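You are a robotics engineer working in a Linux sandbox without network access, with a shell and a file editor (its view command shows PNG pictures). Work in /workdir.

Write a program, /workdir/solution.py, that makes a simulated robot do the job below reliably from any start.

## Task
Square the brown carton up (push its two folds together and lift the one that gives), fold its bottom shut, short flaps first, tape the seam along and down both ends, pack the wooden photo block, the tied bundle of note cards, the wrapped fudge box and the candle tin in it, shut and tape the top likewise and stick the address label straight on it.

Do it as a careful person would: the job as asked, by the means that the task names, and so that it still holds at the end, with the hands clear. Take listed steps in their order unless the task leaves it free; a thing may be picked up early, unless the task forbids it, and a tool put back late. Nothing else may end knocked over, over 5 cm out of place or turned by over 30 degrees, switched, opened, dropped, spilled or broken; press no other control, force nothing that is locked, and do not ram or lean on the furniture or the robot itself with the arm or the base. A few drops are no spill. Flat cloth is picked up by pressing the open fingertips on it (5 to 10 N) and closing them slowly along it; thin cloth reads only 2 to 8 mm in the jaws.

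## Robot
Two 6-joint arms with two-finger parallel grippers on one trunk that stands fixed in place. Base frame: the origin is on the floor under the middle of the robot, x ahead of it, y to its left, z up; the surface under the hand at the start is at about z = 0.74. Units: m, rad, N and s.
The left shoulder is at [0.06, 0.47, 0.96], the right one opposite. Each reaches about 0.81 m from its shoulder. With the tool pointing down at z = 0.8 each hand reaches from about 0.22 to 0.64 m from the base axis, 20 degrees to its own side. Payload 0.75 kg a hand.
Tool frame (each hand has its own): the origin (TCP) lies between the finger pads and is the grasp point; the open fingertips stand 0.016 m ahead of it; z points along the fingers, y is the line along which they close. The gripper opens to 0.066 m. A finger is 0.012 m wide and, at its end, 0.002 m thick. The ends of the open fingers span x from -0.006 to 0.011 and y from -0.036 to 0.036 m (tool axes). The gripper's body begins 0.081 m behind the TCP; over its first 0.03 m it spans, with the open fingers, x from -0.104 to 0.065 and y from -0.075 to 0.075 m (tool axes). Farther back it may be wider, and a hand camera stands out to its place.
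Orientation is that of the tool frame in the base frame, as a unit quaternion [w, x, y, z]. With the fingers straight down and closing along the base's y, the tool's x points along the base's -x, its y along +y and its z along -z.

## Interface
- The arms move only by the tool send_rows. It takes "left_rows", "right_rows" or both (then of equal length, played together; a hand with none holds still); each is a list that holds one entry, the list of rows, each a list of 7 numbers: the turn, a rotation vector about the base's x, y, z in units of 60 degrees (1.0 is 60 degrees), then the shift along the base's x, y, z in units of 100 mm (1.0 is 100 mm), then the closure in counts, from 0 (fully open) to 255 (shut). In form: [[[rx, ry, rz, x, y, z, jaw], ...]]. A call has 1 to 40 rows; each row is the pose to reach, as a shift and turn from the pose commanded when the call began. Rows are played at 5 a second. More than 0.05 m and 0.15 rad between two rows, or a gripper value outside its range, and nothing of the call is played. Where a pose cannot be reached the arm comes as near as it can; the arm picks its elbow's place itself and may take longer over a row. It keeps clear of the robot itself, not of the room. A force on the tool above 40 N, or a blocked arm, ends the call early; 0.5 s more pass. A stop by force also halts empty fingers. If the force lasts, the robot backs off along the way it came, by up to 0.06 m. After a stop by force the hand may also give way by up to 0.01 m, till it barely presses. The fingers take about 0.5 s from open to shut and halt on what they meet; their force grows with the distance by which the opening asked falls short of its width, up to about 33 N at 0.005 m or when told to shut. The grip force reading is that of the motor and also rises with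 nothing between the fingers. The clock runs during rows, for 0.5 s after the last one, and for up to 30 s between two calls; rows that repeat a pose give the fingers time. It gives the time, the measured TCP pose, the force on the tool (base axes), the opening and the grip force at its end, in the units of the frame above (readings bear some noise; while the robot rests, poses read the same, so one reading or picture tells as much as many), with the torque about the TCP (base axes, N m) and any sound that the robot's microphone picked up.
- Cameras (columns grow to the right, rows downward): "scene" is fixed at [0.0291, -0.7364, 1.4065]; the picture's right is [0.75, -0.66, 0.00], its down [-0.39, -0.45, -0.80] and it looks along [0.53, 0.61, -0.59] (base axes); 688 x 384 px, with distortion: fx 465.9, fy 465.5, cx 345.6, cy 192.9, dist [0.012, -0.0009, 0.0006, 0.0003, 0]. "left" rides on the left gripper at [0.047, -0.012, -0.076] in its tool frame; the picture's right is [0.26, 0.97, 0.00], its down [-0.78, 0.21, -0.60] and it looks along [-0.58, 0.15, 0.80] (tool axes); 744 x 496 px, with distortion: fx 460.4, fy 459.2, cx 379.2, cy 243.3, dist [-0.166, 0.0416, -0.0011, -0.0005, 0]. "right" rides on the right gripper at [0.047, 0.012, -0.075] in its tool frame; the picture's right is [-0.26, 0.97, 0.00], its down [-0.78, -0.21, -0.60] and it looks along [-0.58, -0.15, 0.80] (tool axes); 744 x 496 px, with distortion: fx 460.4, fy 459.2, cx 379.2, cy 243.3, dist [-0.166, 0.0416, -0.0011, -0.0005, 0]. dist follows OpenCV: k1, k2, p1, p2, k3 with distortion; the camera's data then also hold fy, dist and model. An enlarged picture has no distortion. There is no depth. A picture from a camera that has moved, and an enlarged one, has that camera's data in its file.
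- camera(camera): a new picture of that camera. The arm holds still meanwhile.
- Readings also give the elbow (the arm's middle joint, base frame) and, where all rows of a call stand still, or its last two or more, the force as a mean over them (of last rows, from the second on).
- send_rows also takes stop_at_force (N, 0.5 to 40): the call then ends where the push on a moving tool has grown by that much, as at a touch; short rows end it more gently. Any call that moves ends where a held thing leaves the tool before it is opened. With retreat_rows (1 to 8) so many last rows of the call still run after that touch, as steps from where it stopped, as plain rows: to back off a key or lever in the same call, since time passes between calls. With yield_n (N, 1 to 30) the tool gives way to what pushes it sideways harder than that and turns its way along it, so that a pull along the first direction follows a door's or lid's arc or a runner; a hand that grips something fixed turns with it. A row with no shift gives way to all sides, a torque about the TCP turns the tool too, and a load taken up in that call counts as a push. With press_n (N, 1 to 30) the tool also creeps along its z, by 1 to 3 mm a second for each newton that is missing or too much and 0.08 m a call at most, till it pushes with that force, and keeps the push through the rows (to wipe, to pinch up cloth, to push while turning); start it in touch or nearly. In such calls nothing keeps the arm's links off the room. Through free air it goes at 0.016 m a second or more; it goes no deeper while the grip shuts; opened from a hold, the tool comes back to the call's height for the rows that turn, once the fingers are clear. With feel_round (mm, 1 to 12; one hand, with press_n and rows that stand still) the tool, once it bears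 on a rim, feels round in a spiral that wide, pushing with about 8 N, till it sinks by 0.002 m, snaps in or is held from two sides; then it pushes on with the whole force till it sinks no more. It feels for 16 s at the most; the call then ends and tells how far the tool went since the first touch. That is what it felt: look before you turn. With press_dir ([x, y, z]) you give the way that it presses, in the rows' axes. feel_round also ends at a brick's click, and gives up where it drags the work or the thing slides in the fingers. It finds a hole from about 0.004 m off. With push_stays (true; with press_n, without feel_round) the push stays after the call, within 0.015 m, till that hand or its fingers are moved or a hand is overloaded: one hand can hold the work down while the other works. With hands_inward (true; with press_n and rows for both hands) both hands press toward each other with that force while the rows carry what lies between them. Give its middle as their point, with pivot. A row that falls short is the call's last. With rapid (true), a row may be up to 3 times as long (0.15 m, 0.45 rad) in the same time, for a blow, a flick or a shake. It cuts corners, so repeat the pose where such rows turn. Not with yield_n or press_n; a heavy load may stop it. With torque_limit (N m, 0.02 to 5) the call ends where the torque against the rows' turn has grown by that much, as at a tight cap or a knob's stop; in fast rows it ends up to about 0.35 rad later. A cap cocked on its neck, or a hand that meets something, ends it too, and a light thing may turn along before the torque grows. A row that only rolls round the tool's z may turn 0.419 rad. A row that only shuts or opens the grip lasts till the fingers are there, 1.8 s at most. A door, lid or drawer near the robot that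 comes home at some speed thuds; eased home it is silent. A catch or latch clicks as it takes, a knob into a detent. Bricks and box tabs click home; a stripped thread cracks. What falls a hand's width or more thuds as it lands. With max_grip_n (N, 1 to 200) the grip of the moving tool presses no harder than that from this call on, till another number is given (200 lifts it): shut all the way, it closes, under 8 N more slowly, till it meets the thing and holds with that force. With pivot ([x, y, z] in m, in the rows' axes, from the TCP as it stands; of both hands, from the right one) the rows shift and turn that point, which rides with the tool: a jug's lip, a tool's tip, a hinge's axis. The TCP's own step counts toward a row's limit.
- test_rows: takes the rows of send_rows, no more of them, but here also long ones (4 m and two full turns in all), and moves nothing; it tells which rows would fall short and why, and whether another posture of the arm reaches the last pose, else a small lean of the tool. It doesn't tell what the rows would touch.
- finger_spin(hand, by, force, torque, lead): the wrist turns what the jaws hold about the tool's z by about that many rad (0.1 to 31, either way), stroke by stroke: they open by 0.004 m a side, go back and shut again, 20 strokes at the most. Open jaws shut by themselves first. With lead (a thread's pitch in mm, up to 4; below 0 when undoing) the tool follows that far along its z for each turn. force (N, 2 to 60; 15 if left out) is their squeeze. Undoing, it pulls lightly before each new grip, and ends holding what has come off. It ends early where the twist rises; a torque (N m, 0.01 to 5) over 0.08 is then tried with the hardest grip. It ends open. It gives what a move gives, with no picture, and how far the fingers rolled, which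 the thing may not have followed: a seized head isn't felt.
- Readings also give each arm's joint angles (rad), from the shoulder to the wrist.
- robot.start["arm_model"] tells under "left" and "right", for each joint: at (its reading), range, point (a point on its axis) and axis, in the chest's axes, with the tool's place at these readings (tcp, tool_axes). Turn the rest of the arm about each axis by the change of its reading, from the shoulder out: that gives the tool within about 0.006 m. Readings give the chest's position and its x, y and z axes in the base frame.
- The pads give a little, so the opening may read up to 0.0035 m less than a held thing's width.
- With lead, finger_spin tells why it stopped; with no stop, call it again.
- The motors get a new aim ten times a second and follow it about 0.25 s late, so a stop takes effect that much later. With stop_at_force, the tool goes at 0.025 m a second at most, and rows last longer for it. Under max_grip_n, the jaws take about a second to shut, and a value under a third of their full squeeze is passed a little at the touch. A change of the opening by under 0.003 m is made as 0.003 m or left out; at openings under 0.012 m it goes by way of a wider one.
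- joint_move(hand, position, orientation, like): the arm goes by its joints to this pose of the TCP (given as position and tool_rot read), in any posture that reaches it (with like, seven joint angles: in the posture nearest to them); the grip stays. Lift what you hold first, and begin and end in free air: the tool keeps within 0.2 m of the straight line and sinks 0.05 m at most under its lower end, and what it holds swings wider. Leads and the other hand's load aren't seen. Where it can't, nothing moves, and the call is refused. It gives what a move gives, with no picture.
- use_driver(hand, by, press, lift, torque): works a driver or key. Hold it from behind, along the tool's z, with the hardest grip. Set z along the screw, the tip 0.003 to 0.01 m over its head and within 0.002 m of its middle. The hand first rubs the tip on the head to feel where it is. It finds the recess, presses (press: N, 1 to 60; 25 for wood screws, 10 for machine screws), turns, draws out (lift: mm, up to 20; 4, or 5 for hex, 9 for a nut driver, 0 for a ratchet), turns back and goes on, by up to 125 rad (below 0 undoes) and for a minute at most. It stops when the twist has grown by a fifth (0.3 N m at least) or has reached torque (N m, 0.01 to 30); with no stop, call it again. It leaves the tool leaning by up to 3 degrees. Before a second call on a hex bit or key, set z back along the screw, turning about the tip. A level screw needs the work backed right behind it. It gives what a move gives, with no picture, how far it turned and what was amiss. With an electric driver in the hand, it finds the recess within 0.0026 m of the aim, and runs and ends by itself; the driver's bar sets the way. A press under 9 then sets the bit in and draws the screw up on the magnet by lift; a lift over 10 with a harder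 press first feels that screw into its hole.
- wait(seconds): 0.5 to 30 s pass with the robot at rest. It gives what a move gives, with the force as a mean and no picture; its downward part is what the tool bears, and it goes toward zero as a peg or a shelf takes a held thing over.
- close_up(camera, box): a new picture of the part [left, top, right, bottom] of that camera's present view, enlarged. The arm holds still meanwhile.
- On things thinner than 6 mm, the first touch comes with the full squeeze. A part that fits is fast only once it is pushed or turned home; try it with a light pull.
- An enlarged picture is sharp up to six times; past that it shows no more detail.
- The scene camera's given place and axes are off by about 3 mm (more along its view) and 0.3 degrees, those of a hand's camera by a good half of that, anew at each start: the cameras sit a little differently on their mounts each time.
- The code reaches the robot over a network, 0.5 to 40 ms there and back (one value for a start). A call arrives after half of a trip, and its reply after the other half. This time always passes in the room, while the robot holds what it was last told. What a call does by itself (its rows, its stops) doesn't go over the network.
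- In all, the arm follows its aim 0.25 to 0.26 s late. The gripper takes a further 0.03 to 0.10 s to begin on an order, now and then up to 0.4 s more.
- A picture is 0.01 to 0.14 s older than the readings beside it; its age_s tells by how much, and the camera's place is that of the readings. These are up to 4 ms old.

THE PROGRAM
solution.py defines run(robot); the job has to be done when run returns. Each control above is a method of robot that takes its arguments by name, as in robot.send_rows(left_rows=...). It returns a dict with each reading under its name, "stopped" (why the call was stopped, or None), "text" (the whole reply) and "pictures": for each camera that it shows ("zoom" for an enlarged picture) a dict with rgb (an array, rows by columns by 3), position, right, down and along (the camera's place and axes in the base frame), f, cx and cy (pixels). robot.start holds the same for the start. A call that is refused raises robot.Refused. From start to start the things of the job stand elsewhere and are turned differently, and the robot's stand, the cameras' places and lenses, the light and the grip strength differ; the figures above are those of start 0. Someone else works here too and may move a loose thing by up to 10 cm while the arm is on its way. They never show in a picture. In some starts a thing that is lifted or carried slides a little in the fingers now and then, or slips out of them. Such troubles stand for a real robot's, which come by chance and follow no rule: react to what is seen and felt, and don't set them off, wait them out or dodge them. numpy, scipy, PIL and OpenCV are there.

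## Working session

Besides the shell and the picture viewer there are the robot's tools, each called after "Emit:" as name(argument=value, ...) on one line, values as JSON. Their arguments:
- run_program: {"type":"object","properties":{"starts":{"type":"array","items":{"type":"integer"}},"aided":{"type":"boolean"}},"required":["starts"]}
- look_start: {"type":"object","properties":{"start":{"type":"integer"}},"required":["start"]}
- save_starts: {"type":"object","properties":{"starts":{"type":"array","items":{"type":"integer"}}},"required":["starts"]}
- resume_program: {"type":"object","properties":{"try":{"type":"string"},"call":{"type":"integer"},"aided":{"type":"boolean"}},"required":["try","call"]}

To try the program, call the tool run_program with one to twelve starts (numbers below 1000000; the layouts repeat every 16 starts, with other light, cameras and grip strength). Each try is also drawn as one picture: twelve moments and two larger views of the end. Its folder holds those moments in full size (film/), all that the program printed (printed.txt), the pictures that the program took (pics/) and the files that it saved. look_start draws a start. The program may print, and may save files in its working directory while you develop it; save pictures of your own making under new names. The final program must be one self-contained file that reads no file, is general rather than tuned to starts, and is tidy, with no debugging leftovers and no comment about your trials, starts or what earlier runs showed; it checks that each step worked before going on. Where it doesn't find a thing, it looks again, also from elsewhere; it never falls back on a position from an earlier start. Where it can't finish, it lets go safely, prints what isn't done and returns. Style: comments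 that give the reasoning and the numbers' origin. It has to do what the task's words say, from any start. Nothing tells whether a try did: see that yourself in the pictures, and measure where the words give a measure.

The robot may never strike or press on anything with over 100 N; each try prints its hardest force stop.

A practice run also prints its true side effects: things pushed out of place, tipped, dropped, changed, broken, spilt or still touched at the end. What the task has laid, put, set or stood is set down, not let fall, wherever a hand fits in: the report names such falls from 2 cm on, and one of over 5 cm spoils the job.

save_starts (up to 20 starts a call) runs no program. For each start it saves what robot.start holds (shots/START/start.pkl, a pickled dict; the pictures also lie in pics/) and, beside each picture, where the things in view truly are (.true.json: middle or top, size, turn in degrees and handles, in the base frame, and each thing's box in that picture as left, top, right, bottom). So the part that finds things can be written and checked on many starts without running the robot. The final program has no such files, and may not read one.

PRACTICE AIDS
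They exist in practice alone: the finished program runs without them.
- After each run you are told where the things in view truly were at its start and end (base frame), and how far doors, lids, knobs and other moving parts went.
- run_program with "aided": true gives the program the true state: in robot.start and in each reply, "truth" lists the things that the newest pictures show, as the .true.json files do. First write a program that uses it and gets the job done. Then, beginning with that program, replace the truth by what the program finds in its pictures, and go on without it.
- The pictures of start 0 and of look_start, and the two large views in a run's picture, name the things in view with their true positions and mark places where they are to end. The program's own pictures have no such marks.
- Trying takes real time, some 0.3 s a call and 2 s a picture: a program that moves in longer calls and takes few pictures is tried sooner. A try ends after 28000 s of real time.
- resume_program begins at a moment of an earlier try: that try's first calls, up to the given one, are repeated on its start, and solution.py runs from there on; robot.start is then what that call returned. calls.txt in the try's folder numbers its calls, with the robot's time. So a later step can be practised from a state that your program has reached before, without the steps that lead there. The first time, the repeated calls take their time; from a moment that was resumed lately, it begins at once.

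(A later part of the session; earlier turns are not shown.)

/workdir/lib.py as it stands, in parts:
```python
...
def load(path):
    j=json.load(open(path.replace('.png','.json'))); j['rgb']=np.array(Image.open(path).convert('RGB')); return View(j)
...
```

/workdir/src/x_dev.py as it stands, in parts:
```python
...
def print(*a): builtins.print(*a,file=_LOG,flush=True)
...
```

View /workdir/runs/103_start92/film.png

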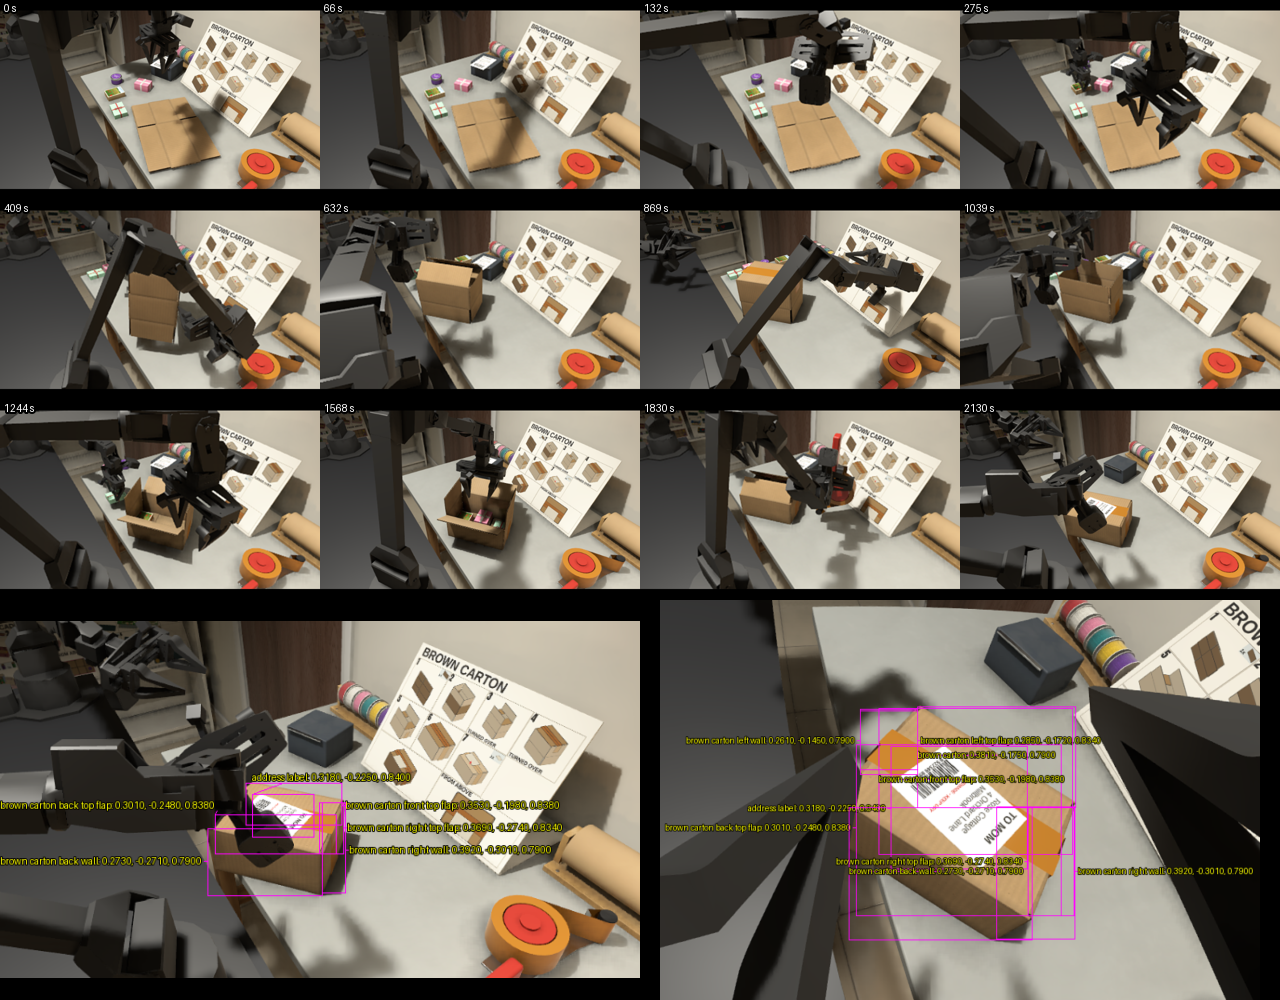

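```bash
cd /workdir; cat src/f_sight.py src/g_things.py
```

```text
# Colours as steps from the table's grey in the plane (log R/G, log B/G), where light and shadow look alike:
# the step's direction and spread in degrees, and the lengths at which it begins to count, counts fully, is too long.
PAINTS = {"card": (-57, 14, 0.10, 0.22, 0.8), "mint": (-147, 28, 0.03, 0.10, 0.5), "pink": (15, 25, 0.06, 0.16, 0.7),
          "purple": (62, 20, 0.08, 0.30, 1.6), "photo": (-96, 16, 0.08, 0.30, 2.0), "red": (-4, 16, 0.25, 0.60, 2.5),
          "orange": (-66, 16, 0.55, 0.85, 2.5), "slate": (120, 30, 0.015, 0.05, 0.25)}


def sample(image, uv, fill=0.0):
    """The image's values at the pixels uv."""
    flat = np.clip(uv, -9, 9999).astype(np.float32).reshape(-1, 2)
    rows = np.resize(flat, (len(flat) // 500 + 1, 500, 2))  # remap takes no side over 32767
    out = cv2.remap(image, rows, None, cv2.INTER_LINEAR, borderValue=(fill,) * 3)
    return out.reshape((-1,) + image.shape[2:])[:len(flat)].reshape(uv.shape[:-1] + image.shape[2:])


class Picture:
    """A view made ready for searching. `grey` is the table's colour in that camera, `hidden_by` what is in the way."""

    def __init__(self, view, grey=(0, 0), hidden_by=()):
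        self.view, self.eye, self.hidden_by = view, view.T[:3, 3], list(hidden_by)
        self.image = cv2.GaussianBlur(view.rgb.astype(np.float32), (0, 0), 0.8)
        free = ~finger_mask(view, 8) if view.arm else np.ones((view.h, view.w), bool)
        self.free = cv2.erode(free.astype(np.float32), np.ones((5, 5)), borderValue=0)
        log = np.log(cv2.GaussianBlur(self.image, (0, 0), 1.0) + 4)
        self.light = log[..., 1] - np.median(log[..., 1][free])
        self.chroma = log[..., ::2] - log[..., 1:2] - np.float32(grey)
        self.paints = {}

    def paint(self, name):
        """How much each pixel looks like that paint, 0 to 1."""
        if name not in self.paints:
            length = np.linalg.norm(self.chroma, axis=2)
            if name == "light":
                like = np.clip((self.light + 1.4) / 1.7, 0, 1)
            elif name == "edge":
                layers = np.dstack([self.light, 1.5 * self.chroma])
                slope = np.linalg.norm(np.dstack(np.gradient(layers, axis=(0, 1))), axis=2)
                like = cv2.GaussianBlur(np.clip(slope / 0.05 - 0.4, 0, 1), (0, 0), 1.5)
            else:
                way, spread, some, full, most = PAINTS[name]
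                off = wrap(np.arctan2(self.chroma[..., 1], self.chroma[..., 0]) / DEG - way, 360) / spread
                like = np.exp(-off ** 4 / 2) * np.interp(length, (some, full, most, most * 1.2), (0, 1, 1, 0))
            if name == "mint":  # so pale a colour is lost where the green channel is at its limit
                like = np.maximum(like, 0.8 * np.clip((self.image[..., 1] - 244) / 6, 0, 1))
            self.paints[name] = like.astype(np.float32)
        return self.paints[name]

    def pixels(self, points):
        """Where the points show, and whether they do."""
        uv = self.view.project(points)
        seen = (sample(self.free, uv) > 0.99) & ((points - self.eye) @ self.view.T[:3, 2] > 0.03)
        for solid in self.hidden_by:
            seen &= ~solid.hides(self.eye, points.reshape(-1, 3)).reshape(seen.shape)
        return uv, seen

    def contrast(self, ends, reach):
        """For pieces of line in the picture: their normals, and the edge strength at offsets along these."""
        along = ends[:, 1] - ends[:, 0]
        normal = np.c_[-along[:, 1], along[:, 0]] / (np.linalg.norm(along, axis=1, keepdims=True) + 1e-9)
        offsets = np.arange(-reach - 1, reach + 1.01, 0.5)
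        points = ends[:, :1] + along[:, None] * np.linspace(0.1, 0.9, 7)[:, None]
        uv = points[:, :, None] + normal[:, None, None] * offsets[:, None]
        # Averaging along the piece wipes out grain and print. Steps count relative to the brightness, so that
        # they are the same in a shadow; a step in colour counts more, as no shadow makes one.
        rgb = sample(self.image, uv).mean(1)
        step = (rgb[:, 4:] - rgb[:, :-4]) / (rgb[:, 4:] + rgb[:, :-4] + 24) * 2
        grey = step.mean(2)
        strength = np.sqrt(grey ** 2 + 4 * ((step - grey[..., None]) ** 2).sum(2))
        return normal, offsets[2:-2], strength * (sample(self.free, uv[:, 3, 2:-2]) > 0.99)


def table_grey(views):
    """The table's colour in these views of one camera: the commonest nearly grey colour at its level."""
    spots = np.stack(np.meshgrid(np.arange(0.3, 0.6, 0.004), np.arange(-0.6, 0.15, 0.004), [TABLE]), -1).reshape(-1, 3)
    colours = []
    for view in views:
        picture = Picture(view)
        uv, seen = picture.pixels(spots)
        colours.append(sample(picture.chroma, uv[seen])[sample(picture.light, uv[seen]) > -0.3])
    counts, r, b = np.histogram2d(*np.concatenate(colours).T, bins=(60, 40), range=((-0.3, 0.3), (-0.22, 0.18)))
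    i, j = np.unravel_index(cv2.GaussianBlur(counts, (0, 0), 1.5).argmax(), counts.shape)
    return vec(r[i], b[j]) + 0.005


def colour_match(pictures, spots, places):
    """For each place (x, y, yaw): how well the spots, a list of (paint, weight, points), look as they should."""
    score = np.zeros(len(places))
    for paint, weight, p in spots:
        points = spread_out(p, places)
        like, count = np.zeros(points.shape[:2]), np.zeros(points.shape[:2])
        for picture in pictures:
            uv, seen = picture.pixels(points)
            like += sample(picture.paint(paint), uv) * seen
            count += seen
        score += weight * like.sum(1) / (count.sum(1) + 0.15 * len(p))  # a place that is barely seen scores little
    return score


def search(pictures, spots, low, high, step, tried=()):
    """The place between `low` and `high`, off those tried, with the best colour match, on finer and finer grids."""
    low, high, step = vec(*low), vec(*high), vec(*step)
    for _ in range(3):
        axes = [np.linspace(a, b, math.ceil((b - a) / d - 1e-6) + 1) for a, b, d in zip(low, high, step)]
        places = np.stack(np.meshgrid(*axes), -1).reshape(-1, 3)
        score = np.concatenate([colour_match(pictures, spots, places[i:i + 3000]) for i in range(0, len(places), 3000)])
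        for place in tried:
            score -= np.linalg.norm((places - place)[:, :2], axis=1) < 0.035
        best = places[score.argmax()]
        low, high, step = best - step * (high > low), best + step * (high > low), step / 2.5
    return best


def edge_misses(picture, variants, width, only=None, step=0.012):
    """Compare the edges of variants[0], a list of solids, with the picture, out to about `width` (m) beside them.

    Gives for each piece of edge in sight: how far off the picture shows it (pixels), how clearly (0 to 1), the
    width in pixels, and how far it moves in each of the other variants.
    """
    parts = variants[0]
    own = [part.edges(picture.eye, step)[:None if only is None or k in only else 0] / part.half
           for k, part in enumerate(parts)]
    index = np.repeat(np.arange(len(parts)), [len(e) for e in own])
    ends = np.array([np.concatenate([apply(q.T, e * q.half) for q, e in zip(v, own)]) for v in variants])
    uv, seen = picture.pixels(ends[0])
    middle = ends[0].mean(1)
    keep = seen.all(1) & (np.linalg.norm(uv[:, 1] - uv[:, 0], axis=1) > 3)
    for k, part in enumerate(parts):
        keep &= (index == k) | ~part.grown(-0.0005).hides(picture.eye, middle)
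    if not keep.any():
        return np.zeros(0), np.zeros(0), np.zeros(0), np.zeros((0, len(variants) - 1))
    sigma = np.maximum(width * picture.view.K[0, 0] / np.linalg.norm(middle[keep] - picture.eye, axis=1), 1.2)
    normal, offsets, strength = picture.contrast(uv[keep], math.ceil(min(2.5 * sigma.max(), 60)))
    peak = (strength >= np.roll(strength, 1, 1)) & (strength >= np.roll(strength, -1, 1))
    peak[:, [0, -1]] = False
    merit = peak * strength ** 2 / (strength ** 2 + 0.12 ** 2) * np.exp(-(offsets / sigma[:, None]) ** 2 / 2)
    rows, at = np.arange(len(merit)), np.clip(merit.argmax(1), 1, len(offsets) - 2)
    a, b, c = (strength[rows, at + k] for k in (-1, 0, 1))
    miss = offsets[at] + np.clip(0.25 * (c - a) / np.maximum(2 * b - a - c, 1e-6), -0.25, 0.25)
    moved = picture.view.project(ends[:, keep].mean(2))
    return miss, merit[rows, at], sigma, ((moved[1:] - moved[0]) * normal).sum(2).T


def edge_marks(pictures, parts, width, only=None):
    """For each piece of the parts' edges in sight, how clearly the pictures show it: 0 to 1."""
    return np.minimum(np.concatenate([edge_misses(picture, [parts], width, only)[1] for picture in pictures]) / 0.4, 1)


class Fit:
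    """Fits the edges of model(p), a list of solids, to pictures, starting at a guess for p with this spread.

    The band in which edges are looked for shrinks from `reach` to about a pixel.
    """

    def __init__(self, pictures, model, guess, spread, reach=0.006):
        guess, spread = np.array(guess, float), np.array(spread, float)
        self.p = guess.copy()
        for width in np.r_[np.geomspace(reach, 0.0012, 7), 0.0012]:
            variants = [model(self.p)] + [model(self.p + 1e-4 * e) for e in np.eye(len(guess))]
            H, g = np.diag(spread ** -2), (guess - self.p) / spread ** 2
            for picture in pictures:
                miss, merit, sigma, J = edge_misses(picture, variants, width)
                weighted = J.T * merit / sigma ** 2 / 1e-4
                H, g = H + weighted @ J / 1e-4, g + weighted @ miss
            self.p = self.p + np.linalg.solve(H, g)
        marks = edge_marks(pictures, model(self.p), 0.0012)
        self.support = marks.sum() / (len(marks) + 3)  # the share of the edges that show; little if few are in sight


def best_of(fits):
    return max(fits, key=lambda fit: fit.support)


def patch(x0, x1, y0, y1, z, n=5, m=5):
    """An even grid of points on a level rectangle."""
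    return np.array([(x, y, z) for x in np.linspace(x0, x1, n) for y in np.linspace(y0, y1, m)])


def ring(x, y, radius, z, n=16):
    return np.array([vec(x, y, z) + radius * heading(a) for a in np.arange(n) * 2 * math.pi / n])


def outline(a, b, z, n=6):
    """Points round a level rectangle with the half sizes a and b."""
    return np.array([p for s in (-1, 1) for t in np.linspace(-1, 1, 2 * n + 1)[1::2]
                     for p in ((s * a, t * b, z), (t * a, s * b, z))])


class Thing:
    """Something rigid on the table. `parts` and `spots` are in its own axes, with the origin on the table."""

    def __init__(self, name, parts, spots, yaws, grid, least, details=(), clutter=()):
        self.name, self.parts, self.spots, self.yaws, self.grid = name, parts, spots, yaws, grid
        self.least = least  # the edge support and the colour score from which it counts as seen
        self.details = list(details)  # spots that are worth a test only near the thing
        self.clutter = list(clutter)  # parts that stand in the way but show no clean edges
        self.place = None  # x, y, yaw; None while it isn't known to lie on the table
        self.tried = []  # where it was last looked for, the likeliest place first
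        self.guessed = False  # it may have slipped in or from the fingers, so its place is only a guess

    @property
    def T(self):
        return on_table(*self.place)

    @property
    def middle(self):
        return np.mean([part.T[:3, 3] for part in self.parts], axis=0)

    @property
    def solids(self):
        return put(self.parts + self.clutter, self.T)

    def moved(self, T):
        """The same thing in another posture or at another level."""
        other = copy.copy(self)
        other.parts, other.clutter = put(self.parts, T), put(self.clutter, T)
        other.spots, other.details = ([(paint, weight, apply(T, p)) for paint, weight, p in spots]
                                      for spots in (self.spots, self.details))
        return other

    def fit(self, pictures, place, reach):
        turn = 0.1 if self.yaws[1] > self.yaws[0] else 1e-4
        return Fit(pictures, lambda p: put(self.parts, on_table(*p)), place, (0.01, 0.01, turn), reach)

    def check(self, pictures, place, reach=0.006):
        """Whether the pictures show the thing at about this place; if so, its exact place is noted."""
        fit = self.fit(pictures, place, reach)
        return self.accept(fit, colour_match(pictures, self.spots, fit.p[None])[0])

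    def accept(self, fit, colour):
        seen = fit.support > self.least[0] and colour > self.least[1]
        if seen:
            self.place = fit.p
        return seen

    def find(self, pictures, low, high):
        """The same for anywhere between two corners. The three places with the likeliest colours are tried."""
        step, turn = self.grid
        self.tried = []
        for _ in range(3):
            place = search(pictures, self.spots, (*low, self.yaws[0]), (*high, self.yaws[1]), (step, step, turn),
                           self.tried)
            self.tried.append(place)
            if self.details:
                place = search(pictures, self.spots + self.details, (*place[:2] - 0.02, self.yaws[0]),
                               (*place[:2] + 0.02, self.yaws[1]), (0.004, 0.004, 9 * DEG))
            if self.check(pictures, place, step / 4):
                return True
        return False


class Ware(Thing):
    """A thing to pack; its x runs across its narrow side. Without a length it is round."""

    def __init__(self, name, width, length, height, paint, least):
        self.width, self.height, self.round = width, height, length is None
        self.grip_level = height - (0.012 if height < 0.03 else 0.014)
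        a, b = width / 2, (length or width) / 2
        self.bay = block(-a - 0.018, a + 0.018, -0.015, 0.015, 0, height)  # with the room that the fingers need
        if self.round:
            part, yaws, details = drum(0, 0, a, 0, height), (0, 0), [("edge", 1, ring(0, 0, a, height))]
            spots = [(paint, 1, ring(0, 0, 0.65 * a, height, 10)), (paint, -0.5, ring(0, 0, a + 0.012, height, 10))]
        else:
            part, yaws = block(-a, a, -b, b, 0, height), (-90 * DEG, 90 * DEG)
            spots = [(paint, 1, patch(-0.6 * a, 0.6 * a, -0.7 * b, 0.7 * b, height, 2, 4)),
                     (paint, -0.5, outline(a + 0.012, b + 0.012, height, 2))]
            details = [("edge", 1.5, outline(a, b, height)), ("edge", -0.7, outline(a + 0.009, b + 0.009, height / 2))]
        super().__init__(name, [part], spots, yaws, (0.012, 60 * DEG), (0.63, least), details)

    def fit(self, pictures, place, reach):
        """Print may pass for an edge, and a long side for a short one, so a poor fit is tried from round about."""
        fit = super().fit(pictures, place, reach)
        for step in (0.014, 0.007):
            if fit.support < 0.8:
                guesses = [fit.p + step * heading(fit.p[2] + way * DEG) + turn * DEG * Z
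                           for way in range(0, 360, 90) for turn in ([0] if self.round else [0, 90])]
                fit = best_of([fit] + [Thing.fit(self, pictures, guess, 0.004) for guess in guesses])
        return fit


def wares():
    """In the order of packing. Only a part of the photo is of one colour."""
    return [Ware("photo block", 0.054, 0.076, 0.024, "photo", 0.04),
            Ware("note cards", 0.052, 0.074, 0.020, "mint", 0.3),
            Ware("fudge box", 0.050, 0.068, 0.034, "pink", 0.3),
            Ware("candle tin", 0.052, None, 0.035, "purple", 0.3)]


def flat_carton():
    """Its x runs from the left fold to the right one; the bottom flaps lie toward -y, the robot's side."""
    spots = [("card", 1, np.r_[outline(0.155, 0.105, 0.006, 4), patch(-0.08, 0.08, -0.04, 0.04, 0.006, 2, 2)]),
             ("card", -1, outline(0.185, 0.133, 0.004, 4))]
    parts = [block(-0.171, 0.171, -0.048, 0.048, 0, 0.007), block(-0.169, 0.169, -0.119, 0.119, 0, 0.0069)]
    return Thing("flat carton", parts, spots, (-140 * DEG, -40 * DEG), (0.025, 12 * DEG), (0.38, 0.4))


GUN_AXIS = 0.029  # height of the lying gun's middle plane


def tape_gun():
    """The origin is under the roller, x points from the handle to the roller, y to the side of the tape roll."""
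    parts = [block(-0.294, -0.167, 0.021, 0.042, 0.012, 0.046), drum(-0.1055, 0.060, 0.054, 0.005, 0.054),
             drum(0, 0, 0.012, 0.004, 0.054)]
    spots = [("red", 1, ring(-0.1055, 0.060, 0.025, 0.055, 8)), ("orange", 1, ring(-0.1055, 0.060, 0.046, 0.054, 10)),
             ("red", 1, patch(-0.285, -0.175, 0.028, 0.035, 0.046, 6, 2)),
             ("red", -0.5, patch(-0.285, -0.175, 0.0, 0.063, 0.03, 4, 2))]
    return Thing("tape gun", parts, spots, (-180 * DEG, 180 * DEG), (0.016, 10 * DEG), (0.55, 1.8),
                 clutter=[block(-0.18, 0.0, 0.0, 0.06, 0, 0.054)])


LABEL_LEVEL = 0.075


def address_label():
    """The label on its feeder; x runs along it, from the end that stands out."""
    z = LABEL_LEVEL
    rim = np.r_[patch(-0.01, 0.075, -0.049, 0.049, z, 5, 2), patch(0.072, 0.072, -0.03, 0.03, z, 1, 4)]
    inner = patch(-0.045, 0.045, -0.03, 0.03, z, 5, 3)
    spots = [("light", 1, inner), ("light", -1, rim), ("slate", 1, rim), ("slate", -0.5, inner)]
    details = [("edge", 1, outline(0.057, 0.038, z)), ("light", 1, outline(0.054, 0.035, z))]
    return Thing("address label", [block(-0.057, 0.057, -0.038, 0.038, z - 0.0004, z)], spots, (-60 * DEG, 60 * DEG),
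                 (0.012, 12 * DEG), (0.52, 0.6), details, [block(-0.034, 0.086, -0.06, 0.06, 0, z - 0.001)])


def stuck_label(z, yaw):
    """The label on a box's top at this height: it hides the colours of card and tape, which show all round it."""
    inner, around = patch(-0.05, 0.05, -0.032, 0.032, z, 6, 5), outline(0.064, 0.045, z)
    spots = [(paint, weight, p) for paint in ("card", "orange") for weight, p in ((-1, inner), (1, around))]
    return Thing("stuck label", [block(-0.057, 0.057, -0.038, 0.038, z, z + 0.0004)], spots, (yaw - 0.6, yaw + 0.6),
                 (0.012, 12 * DEG), (0.45, 0.4))


def straight_edge(pictures, low, high, span, across):
    """Find a long straight edge at the table's level that crosses the axis `across` (0 or 1) between low and high.

    Gives where it crosses, in the middle of the span.
    """
    places, along = np.arange(low, high, 0.002), np.linspace(*span, 14)
    slopes = np.arange(-4, 4.1, 0.5) * DEG
    points = np.zeros((len(slopes), len(places), len(along), 3)) + TABLE
    points[..., across] = places[:, None] + slopes[:, None, None] * (along - along.mean())
    points[..., 1 - across] = along
    step, count = 0, 0
    for picture in pictures:
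        (a, seen_a), (b, seen_b) = (picture.pixels(points + s * 0.003 * np.eye(3)[across]) for s in (-1, 1))
        seen = seen_a & seen_b & (sample(picture.paint("card"), b if across == 0 else a) < 0.3)
        step = step + np.clip(sample(picture.light, b) - sample(picture.light, a), -0.25, 0.25) * seen
        count = count + seen
    score = step.sum(2) / (count.sum(2) + 10) * (1 if across == 0 else -1)
    return places[np.unravel_index(score.argmax(), score.shape)[1]], score.max() / 0.25


CARD = 0.0035  # the card's thickness
LONG, WIDE = 0.1 + CARD / 2, 0.07 + CARD / 2  # from the box's middle to the middle planes of its walls
FLAP = 0.07
FOOT = block(-LONG, LONG, -WIDE, WIDE, 0, 0.01)
RIM_BOTTOM_UP, RIM_UPRIGHT = 0.167, 0.098  # height of the long flaps' creases; the short ones' lie 4 mm lower


class Box:
    """The squared carton, standing. Its x runs along the seam, toward the robot's right."""

    name = "box"

    def __init__(self, place, rim, flaps=(0, 0, 0, 0)):
        self.place, self.rim = vec(*place), rim
        self.taped = False
        self.corner = 90 * DEG  # angle from the long walls to the short ones
        self.flaps = vec(*flaps) * DEG  # inward angles of the upper flaps at -x, +x (short) and -y, +y (long)

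    @property
    def T(self):
        return on_table(*self.place)

    @property
    def top(self):
        return self.rim + CARD / 2

    @property
    def to_fold(self):
        """The angle from its x to the diagonal through the two edges that were the flat carton's folds."""
        return math.atan2(WIDE * math.sin(self.corner), LONG + WIDE * math.cos(self.corner))

    @property
    def state(self):
        return np.r_[self.place, self.corner, self.flaps]

    @property
    def parts(self):
        return self.model(np.r_[0, 0, 0, self.state[3:]], 0)

    @property
    def solids(self):
        return self.model(self.state)

    def model(self, p, level=TABLE):
        """The four walls, then their flaps. Taped shut, it is one block and the tape, which is 0.048 m wide."""
        if self.taped:
            u, v = LONG + CARD / 2, WIDE + CARD / 2
            parts = [block(-u, u, -v, v, 0, self.top), block(-u, u, -0.024, 0.024, self.top - 0.06, self.top)]
            return put(parts, pose((p[0], p[1], level), rot_z(p[2])))
        u, v = X * LONG, heading(p[3]) * WIDE
        walls, flaps = [], []
        for middle, along, hinge, angle in zip((-u, u, -v, v), (-v, v, u, -u), self.rim - vec(4, 4, 0, 0) / 1e3, p[4:]):
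            F = pose((p[0], p[1], level), rot_z(p[2])) @ pose(middle + Z * hinge, rot_z(math.atan2(along[1], along[0])))
            half = np.linalg.norm(along)
            walls.append(block(-half, half, -CARD / 2, CARD / 2, -hinge, 0).moved(F))
            flaps.append(block(CARD - half, half - CARD, -CARD / 2, CARD / 2, 0, FLAP).moved(F @ pose(R=rot_x(-angle))))
        return walls + flaps

    def fit(self, pictures, within, loose):
        """The best fit up to `within` from where the box is thought to be; the flaps in `loose` may stand anyhow."""
        spread = np.r_[0.01, 0.01, 0.1, 0.1, [0.15 if k in loose else 0.05 for k in range(4)]]
        spots = [("card", 1, np.concatenate([part.grown(-0.004).skin(0.05)[::2] for part in self.parts]))]
        span = vec(within, within, 0.15 + 3 * within)
        place = search(pictures, spots, self.place - span, self.place + span, (0.014, 0.014, 0.12))
        guesses = [self.state, np.r_[place, self.state[3:]]]
        if within > 0.05:  # then it may also be turned, or out of square about a diagonal that stays
            guesses += [guesses[1] + np.r_[0, 0, turn - 0.4 * shear, shear, 0, 0, 0, 0]
                        for turn in (-0.5, -0.25, 0, 0.25, 0.5)
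                        for shear in ([0] if self.taped else [-0.9, -0.6, -0.3, 0, 0.3])]
        fits = [Fit(pictures, self.model, guess, spread, 0.008) for guess in guesses]
        best = best_of(fits)
        if best.support < 0.7:  # most of its edges fit as well if it is shifted along the seam
            fits += [Fit(pictures, self.model, best.p + np.r_[far * heading(best.p[2]), np.zeros(5)], spread, 0.008)
                     for far in (-0.06, -0.04, -0.02, 0.02, 0.04, 0.06)]
        state = best_of(fits).p
        for k in () if self.taped else loose:
            tries = [np.r_[state[:4 + k], a, state[5 + k:]] for a in np.arange(-90, 111, 4) * DEG]
            # Print and other creases give any angle marks of about 0.5, so only what lies above that counts.
            state = max(tries, key=lambda p: (edge_marks(pictures, self.model(p), 0.0025, [4 + k]) - 0.6).sum() -
                        abs(p[4 + k] - self.flaps[k]))
        return best_of(fits + [Fit(pictures, self.model, state, spread, 0.004)])

    def find(self, pictures, within, loose=()):
        """Whether the box shows; if so, its state is noted. With loose flaps, the tape may have failed to hold them."""
        fit = self.fit(pictures, within, loose)
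        if self.taped and loose:
            sprung = Box(self.place, self.rim, (90, 90, 50, 50)).fit(pictures, within, loose)
            if sprung.support > fit.support and sprung.p[6:].min() < 75 * DEG:
                fit, self.taped = sprung, False
        return self.accept(fit)

    def accept(self, fit):
        seen = fit.support > 0.58
        if seen:
            self.place, self.corner, self.flaps = fit.p[:3], fit.p[3], fit.p[4:]
        return seen
```

```bash
cd /workdir; cat src/x_dev.py; cat ex/e56.py; cat lib.py; export OMP_NUM_THREADS=1; python - <<'E'
import pickle,numpy as np,glob
for f in sorted(glob.glob('runs/10[0-3]_start*/log.pkl')):
    L=pickle.load(open(f,'rb')); rows=[]
    for n,name,w,kw,arms,tr in L:
        T={t['name']:t for t in tr or []}
        if w.startswith('take_label') and name=='send_rows' and 'address label' in T: rows.append((n,round(arms[0][3]*1e3,1),T['address label']['yaw'],T['address label']['tilt']))
    if rows: print(f[5:17],rows[-3:])
E
```

```text
import pickle, builtins, os, time, traceback, sys
np.set_printoptions(suppress=True,precision=4,linewidth=200)
_LOG=open('out.txt','w')
def print(*a): builtins.print(*a,file=_LOG,flush=True)
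RESUME=None; STOP=99; main=None; SPY=True
_D=None
class _P(pickle.Pickler):
    def persistent_id(s,o): return o.__name__ if isinstance(o,type) and globals().get(o.__name__) is o and o.__module__=='<run_path>' else None
class _U(pickle.Unpickler):
    def persistent_load(s,n): return globals()[n]
def where(n=2):
    f=sys._getframe(1); names=[]
    while f:
        c=f.f_code.co_name
        if c not in('call','play','go','both','shift','grip','swing','look','placed','attempt','where','check','accept','_accept','_baccept','recover','travel','run','picture') and not c.startswith(('<','_')) and f.f_code.co_filename==where.__code__.co_filename: names.append(c)
        f=f.f_back
    return '<'.join(names[:n])
TRUE={'photo block':'wooden photo block','note cards':'tied bundle of note cards','fudge box':'wrapped fudge box','candle tin':'candle tin','tape gun':'red tape gun','address label':'address label'}
def true_place(d,name):
    t=d.truth.get(TRUE.get(name))
    if name=='box':
        t=d.truth.get('brown carton inside')
        return t and vec(*t['top'][:2],t['yaw']*DEG)
    if not t: return None
    T=pose(t['centre'],rot_z(t['yaw']*DEG))
    if name=='tape gun': T=T@pose((0.1455,-0.0475,0))
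    if name=='address label': T=T@pose(R=rot_z(math.pi/2))
    return place_of(T)
def _err(name,p):
    t=true_place(_D,name)
    return '' if t is None else f' err {np.round((p[:2]-t[:2])*1e3,1)} {wrap(p[2]-t[2],math.pi)/DEG:.1f}'
def flapstate(d):
    return ' '.join(''.join(w[0] for w in k[13:].replace(' flap','').split())+f"={t['now']:.0f}" for k,t in sorted(d.truth.items()) if 'now' in t and 'carton' in k and abs(t['now'])>1.5 and k[13:] not in('back wall','right wall'))
_ta,_ba=Thing.accept,Box.accept
def _accept(s,fit,colour):
    ok=_ta(s,fit,colour); print(f'[{_D.n}]   {"saw" if ok else "NOT"} {s.name} {np.round(fit.p*(1,1,1/DEG),3)} sup {fit.support:.2f} col {colour:.2f}{_err(s.name,fit.p)} @{where(3)}'); return ok
def _baccept(s,fit):
    ok=_ba(s,fit); print(f'[{_D.n}]   {"saw" if ok else "NOT"} box {np.round(fit.p[:2],3)} {np.round(fit.p[2:]/DEG)} sup {fit.support:.2f}{_err("box",fit.p)} | {flapstate(_D)} @{where(3)}'); return ok
Thing.accept,Box.accept=_accept,_baccept
class Dev(Bench):
    def __init__(s,robot):
        s.n=0; s.truth={}; s.now={}; s.log=[]; s.last=robot.start; s.mem={}; s.k=0; s.t=0; s.said=None
        Bench.__init__(s,robot); s.note(robot.start)
    def note(s,r):
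        if r.get('truth'): s.now={t['name']:t for t in r['truth']}; s.truth.update(s.now)
    def call(s,name,**kw):
        s.n+=1
        try: r=Bench.call(s,name,**kw)
        except Failed as e: print(f'[{s.n}] REFUSED {name} {e} @{where()}'); raise
        s.last=r; s.note(r)
        ex=[l for l in r['text'].split('\n') if not l.startswith(('left_','right_','chest','time','left joints','right joints','stops so far'))]
        if ex and name not in('camera','close_up'):
            key=(ex[0][:10],where())
            if key!=s.said or 'snap' in ex[0]: print(f'[{s.n}] !',[e[:260] for e in ex],'@',where())
            s.said=key
        if 'time' in r: s.t=r['time']
        s.log.append((s.n,name,where(3),{k:v for k,v in kw.items() if 'rows' not in k},[(a.pose,a.goal,a.force,a.width) for a in s.arms],r.get('truth')))
        return r
    def recover(s,why): print(f'[{s.n}] RETRY: {why}'); Bench.recover(s,why)
    def hold(s,arm,thing,*a): print(f'[{s.n}]   {arm.side} holds {thing.name} w={arm.width}'); Bench.hold(s,arm,thing,*a)
    def placed(s,view,source):
        v=Bench.placed(s,view,source); d=dict(v.__dict__); d['arm']=source and source.side; d['truth']=s.now; d['mount']=source and source.mount
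        d['hands']=[(a.q.copy(),a.width) for a in s.arms]; d['where']=where(3); d['poses']=[a.pose for a in s.arms]
        d['box']=s.box and (s.box.state,s.box.rim); d['grey']=source and s.grey.get(source.side); d['table']=TABLE
        d['rgb']=cv2.imencode('.png',v.rgb)[1]; os.makedirs('views',exist_ok=True); pickle.dump(d,open(f'views/{s.n:04d}.pkl','wb')); return v
    def show(s,a,tag='',F=np.eye(4)):
        e=rotvec(a.pose[:3,:3]@a.goal[:3,:3].T)/DEG
        print(f"[{s.n}] {tag} {a.side[0]} tip={np.round(apply(inv(F),a.tip),4)} lag={np.round(a.lag@F[:3,:3]*1000,1)} rot={np.round(e,1)} F={np.round(a.force@F[:3,:3],1)} w={a.width}")
    def mark(s,name):
        st={k:v for k,v in s.__dict__.items() if k not in('robot','log','last')}
        os.makedirs('marks',exist_ok=True); f=open(f'marks/{name}.pkl','wb'); _P(f).dump(st); f.close(); print('== mark',name,'call',s.n,'t',round(s.t))
    def spy(s,tag=''):
        v=s.look(None); t=true_place(s,'box'); print(f'[{s.n}] spy',tag,t is not None and np.round(t*(1,1,1/DEG),3),flapstate(s)); return v
_sg=see_gun
def see_gun(d):
    _sg(d); print(f'[{d.n}]   gun roller off {np.round((GUN_GRIP-d.right.grasp)[:3,3]*1e3,1)} w={d.right.width}')
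def upgrade(d):
    for old,new in zip(d.wares+[d.flat,d.gun,d.label],wares()+[flat_carton(),tape_gun(),address_label()]):
        place=old.place; old.__dict__.update(new.__dict__); old.place=place
def steps(d,stop=99):
    acts=[a for _,acts in STEPS for a in acts]
    while d.k<min(stop,len(acts)):
        t0=time.process_time(); a=acts[d.k]; a(d); d.k+=1
        if a is plan_spots: print('   ',{k:np.round(np.multiply(v,(1,1,1/DEG,1/DEG)[:len(v)]),3).tolist() for k,v in d.spots.items()},d.front,d.edge)
        if SPY and d.k>3: d.spy()
        print(f'   {a.__name__} done, cpu {time.process_time()-t0:.0f}'); d.mark(d.k)
def run(robot):
    global _D
    if RESUME:
        c=[_U(open(f'/workdir/runs/{r}/marks/{m}.pkl','rb')).load() for r,m in (RESUME if isinstance(RESUME,list) else [RESUME])]
        d=Dev.__new__(Dev); d.__dict__.update(min(c,key=lambda st:abs(st['t']-robot.start.get('time',0))+1e3*np.linalg.norm(st['left'].read[:3,3]-robot.start.get('left_position',0)))); d.robot=robot; d.log=[]; d.last=robot.start; d.said=None
        if d.box and not hasattr(d.box,'taped'): d.box.taped=False
        upgrade(d)
    else: d=Dev(robot)
    _D=d
    try:
        if main: main(d,d.left,d.right)
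        else: steps(d,STOP)
        print('END')
    except Exception as e: print(f'[{d.n}] FAILED',repr(e),[f'{f.name}:{f.lineno}' for f in traceback.extract_tb(e.__traceback__)][2:])
    finally: pickle.dump(d.log,open('log.pkl','wb'))
def turned(T, axis, angle, about):
    R = rot(axis, angle)
    return pose(about + R @ (T[:3, 3] - about), R @ T[:3, :3])
RESUME=[('090_start47',8)]
STOP=9
import json,pickle,glob,os,sys,time
from PIL import Image
for _f in sorted(glob.glob('/workdir/src/[a-w]_*.py')): exec(compile(open(_f).read(),_f,'exec'))
np.set_printoptions(suppress=True,precision=4,linewidth=200)
def load(path):
    j=json.load(open(path.replace('.png','.json'))); j['rgb']=np.array(Image.open(path).convert('RGB')); return View(j)
def save(a,f='/workdir/v/m.png'): Image.fromarray(a).save(f)
class FakeRobot:
    def __init__(s,start): s.start=start
def fake_rig(n=0): return Rig(FakeRobot(pickle.load(open(f'/workdir/shots/{n}/start.pkl','rb'))))
def tile(ims,cols,w=None,f='/workdir/v/m.png'):
    if w: ims=[cv2.resize(i,(w,int(i.shape[0]*w/i.shape[1])),interpolation=cv2.INTER_AREA) for i in ims]
    H=max(i.shape[0] for i in ims);W=max(i.shape[1] for i in ims); M=np.zeros((H*((len(ims)+cols-1)//cols),W*cols,3),np.uint8)
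    for k,i in enumerate(ims): M[(k//cols)*H:(k//cols)*H+i.shape[0],(k%cols)*W:(k%cols)*W+i.shape[1]]=i if i.ndim==3 else i[...,None]
    save(M,f)
def views(run,rig=None):
    out=[]
    for f in sorted(glob.glob(f'/workdir/runs/{run}/views/*.pkl')):
        v=View.__new__(View); v.__dict__.update(pickle.load(open(f,'rb'))); v.rgb=cv2.imdecode(v.rgb,1); v.n=int(os.path.basename(f)[:4]); v.side=v.arm
        if v.arm:
            a=type('A',(),{})(); a.mount=v.mount; a.side=v.arm; v.arm=a
        out.append(v)
    return out
def last(): return sorted(os.listdir('/workdir/runs'))[-1]
def ortho(v,F,u0,u1,v0,v1,res=0.0005,grid=0.01):
    us=np.arange(u0,u1,res); vs=np.arange(v1,v0,-res)
    P=apply(F,np.stack(np.broadcast_arrays(us[None,:],vs[:,None],0.0),-1)); uv=v.project(P).astype(np.float32)
    im=cv2.remap(v.rgb,uv[...,0],uv[...,1],cv2.INTER_CUBIC)
    if grid:
        for a in np.arange(math.ceil(u0/grid),u1/grid):
            for b in np.arange(math.ceil(v0/grid),v1/grid):
                big=a%5==0 and b%5==0; c=(int(round((a*grid-u0)/res)),int(round((v1-b*grid)/res))); cv2.circle(im,c,2 if big else 1,(0,255,0) if big else (0,255,255),-1)
                if big: cv2.putText(im,f'{a*grid*1000:.0f},{b*grid*1000:.0f}',(c[0]+2,c[1]-3),0,0.33,(0,255,0))
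    return im
def overlay(v,parts,col=(0,255,0),im=None):
    im=v.rgb.copy() if im is None else im; eye=v.T[:3,3]
    for k,p in enumerate(parts):
        e=apply(p.T,p.edges(eye,0.006))
        if not len(e): continue
        keep=np.ones(len(e),bool)
        for j,q in enumerate(parts):
            if j!=k: keep&=~q.grown(-0.0005).hides(eye,e.mean(1))
        for a,b in v.project(e[keep]):
            if max(abs(a).max(),abs(b).max())<5000: cv2.line(im,tuple((a*16).astype(int)),tuple(((a+b)*8).astype(int)),col,1,cv2.LINE_AA,4)
    return im
def mark(run,k):
    class U(pickle.Unpickler):
        def persistent_load(s,n): return globals()[n]
    d=Bench.__new__(Bench); d.__dict__.update(U(open(f'/workdir/runs/{run}/marks/{k}.pkl','rb')).load())
    if d.box and not hasattr(d.box,'taped'): d.box.taped=False
    return d
100_start48/ [(775, 0.2, -75.0, 1), (776, 0.0, -75.0, 31), (777, 0.0, -76.0, 27)]
100_start49/ [(1217, 0.1, -75.0, 0), (1218, 0.0, -75.0, 30), (1219, 0.0, -75.0, 27)]
100_start50/ [(777, 0.6, -69.0, 0), (778, 0.3, -70.0, 30), (779, 0.3, -71.0, 28)]
100_start52/ [(800, 0.0, -78.0, 0), (801, 0.0, -79.0, 31), (802, 0.0, -79.0, 28)]
100_start53/ [(822, 0.2, -106.0, 2), (823, 0.0, -106.0, 30), (824, 0.0, -106.0, 27)]
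100_start55/ [(848, 0.2, -84.0, 0), (849, 0.0, -84.0, 30), (850, 0.0, -84.0, 27)]
100_start58/ [(774, 1.5, -68.0, 1), (775, 0.0, -70.0, 29), (776, 0.0, -70.0, 27)]
101_start64/ [(796, 1.2, -74.0, 0), (797, 0.2, -76.0, 31), (798, 0.2, -76.0, 29)]
101_start65/ [(846, 0.0, -75.0, 0), (847, 0.0, -75.0, 30), (848, 0.0, -75.0, 27)]
101_start71/ [(781, 0.0, -84.0, 0), (782, 0.0, -84.0, 31), (783, 0.0, -84.0, 26)]
101_start72/ [(768, 0.3, -97.0, 2), (769, 0.0, -97.0, 30), (770, 0.0, -97.0, 29)]
101_start75/ [(837, 0.5, -98.0, 0), (838, 0.0, -100.0, 30), (839, 0.0, -100.0, 28)]
101_start76/ [(897, 2.0, -67.0, 0), (898, 0.3, -68.0, 29), (899, 0.3, -69.0, 26)]
101_start77/ [(858, 0.0, -92.0, 0), (859, 0.0, -92.0, 30), (860, 0.0, -92.0, 28)]
101_start78/ [(843, 0.6, -53.0, 0), (844, 0.0, -54.0, 31), (845, 0.0, -54.0, 28)]
101_start79/ [(809, 0.1, -116.0, 3), (810, 0.0, -116.0, 30), (811, 0.0, -117.0, 27)]
102_start67/ [(893, 0.3, -100.0, 2), (894, 0.0, -101.0, 30), (895, 0.0, -101.0, 27)]
102_start73/ [(1093, 0.4, -73.0, 0), (1094, 0.4, -73.0, 31), (1095, 0.4, -73.0, 28)]
102_start81/ [(851, 0.0, -75.0, 0), (852, 0.0, -76.0, 30), (853, 0.0, -75.0, 27)]
102_start83/ [(831, 0.4, -99.0, 1), (832, 0.2, -100.0, 30), (833, 0.2, -100.0, 27)]
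102_start84/ [(958, 0.9, -78.0, 0), (959, 0.2, -79.0, 30), (960, 0.2, -79.0, 28)]
102_start85/ [(759, 0.0, -105.0, 2), (760, 0.0, -105.0, 30), (761, 0.0, -105.0, 31)]
102_start88/ [(846, 0.3, -97.0, 1), (847, 0.0, -97.0, 31), (848, 0.0, -97.0, 27)]
102_start89/ [(807, 0.4, -73.0, 0), (808, 0.4, -73.0, 30), (809, 0.4, -73.0, 27)]
103_start100 [(811, 0.2, -78.0, 0), (812, 0.0, -79.0, 31), (813, 0.0, -78.0, 28)]
103_start101 [(771, 0.0, -104.0, 2), (772, 0.0, -104.0, 30), (773, 0.0, -104.0, 27)]
103_start90/ [(888, 0.2, -68.0, 5), (889, 0.2, -68.0, 29), (890, 0.2, -68.0, 27)]
103_start91/ [(777, 0.4, -99.0, 2), (778, 0.4, -99.0, 31), (779, 0.4, -100.0, 27)]
103_start92/ [(828, 4.3, -67.0, 0), (829, 0.2, -76.0, 27), (830, 0.2, -76.0, 27)]
103_start93/ [(821, 0.0, -92.0, 0), (822, 0.0, -92.0, 30), (823, 0.0, -92.0, 28)]
103_start94/ [(827, 1.4, -53.0, 0), (828, 0.0, -54.0, 31), (829, 0.0, -54.0, 28)]
103_start95/ [(824, 0.0, -116.0, 2), (825, 0.0, -117.0, 30), (826, 0.0, -117.0, 28)]
103_start97/ [(840, 0.0, -75.0, 0), (841, 0.0, -75.0, 30), (842, 0.0, -75.0, 27)]
103_start98/ [(810, 0.0, -70.0, 2), (811, 0.0, -70.0, 30), (812, 0.0, -70.0, 27)]
103_start99/ [(830, 0.0, -100.0, 2), (831, 0.0, -100.0, 30), (832, 0.0, -100.0, 28)]
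```

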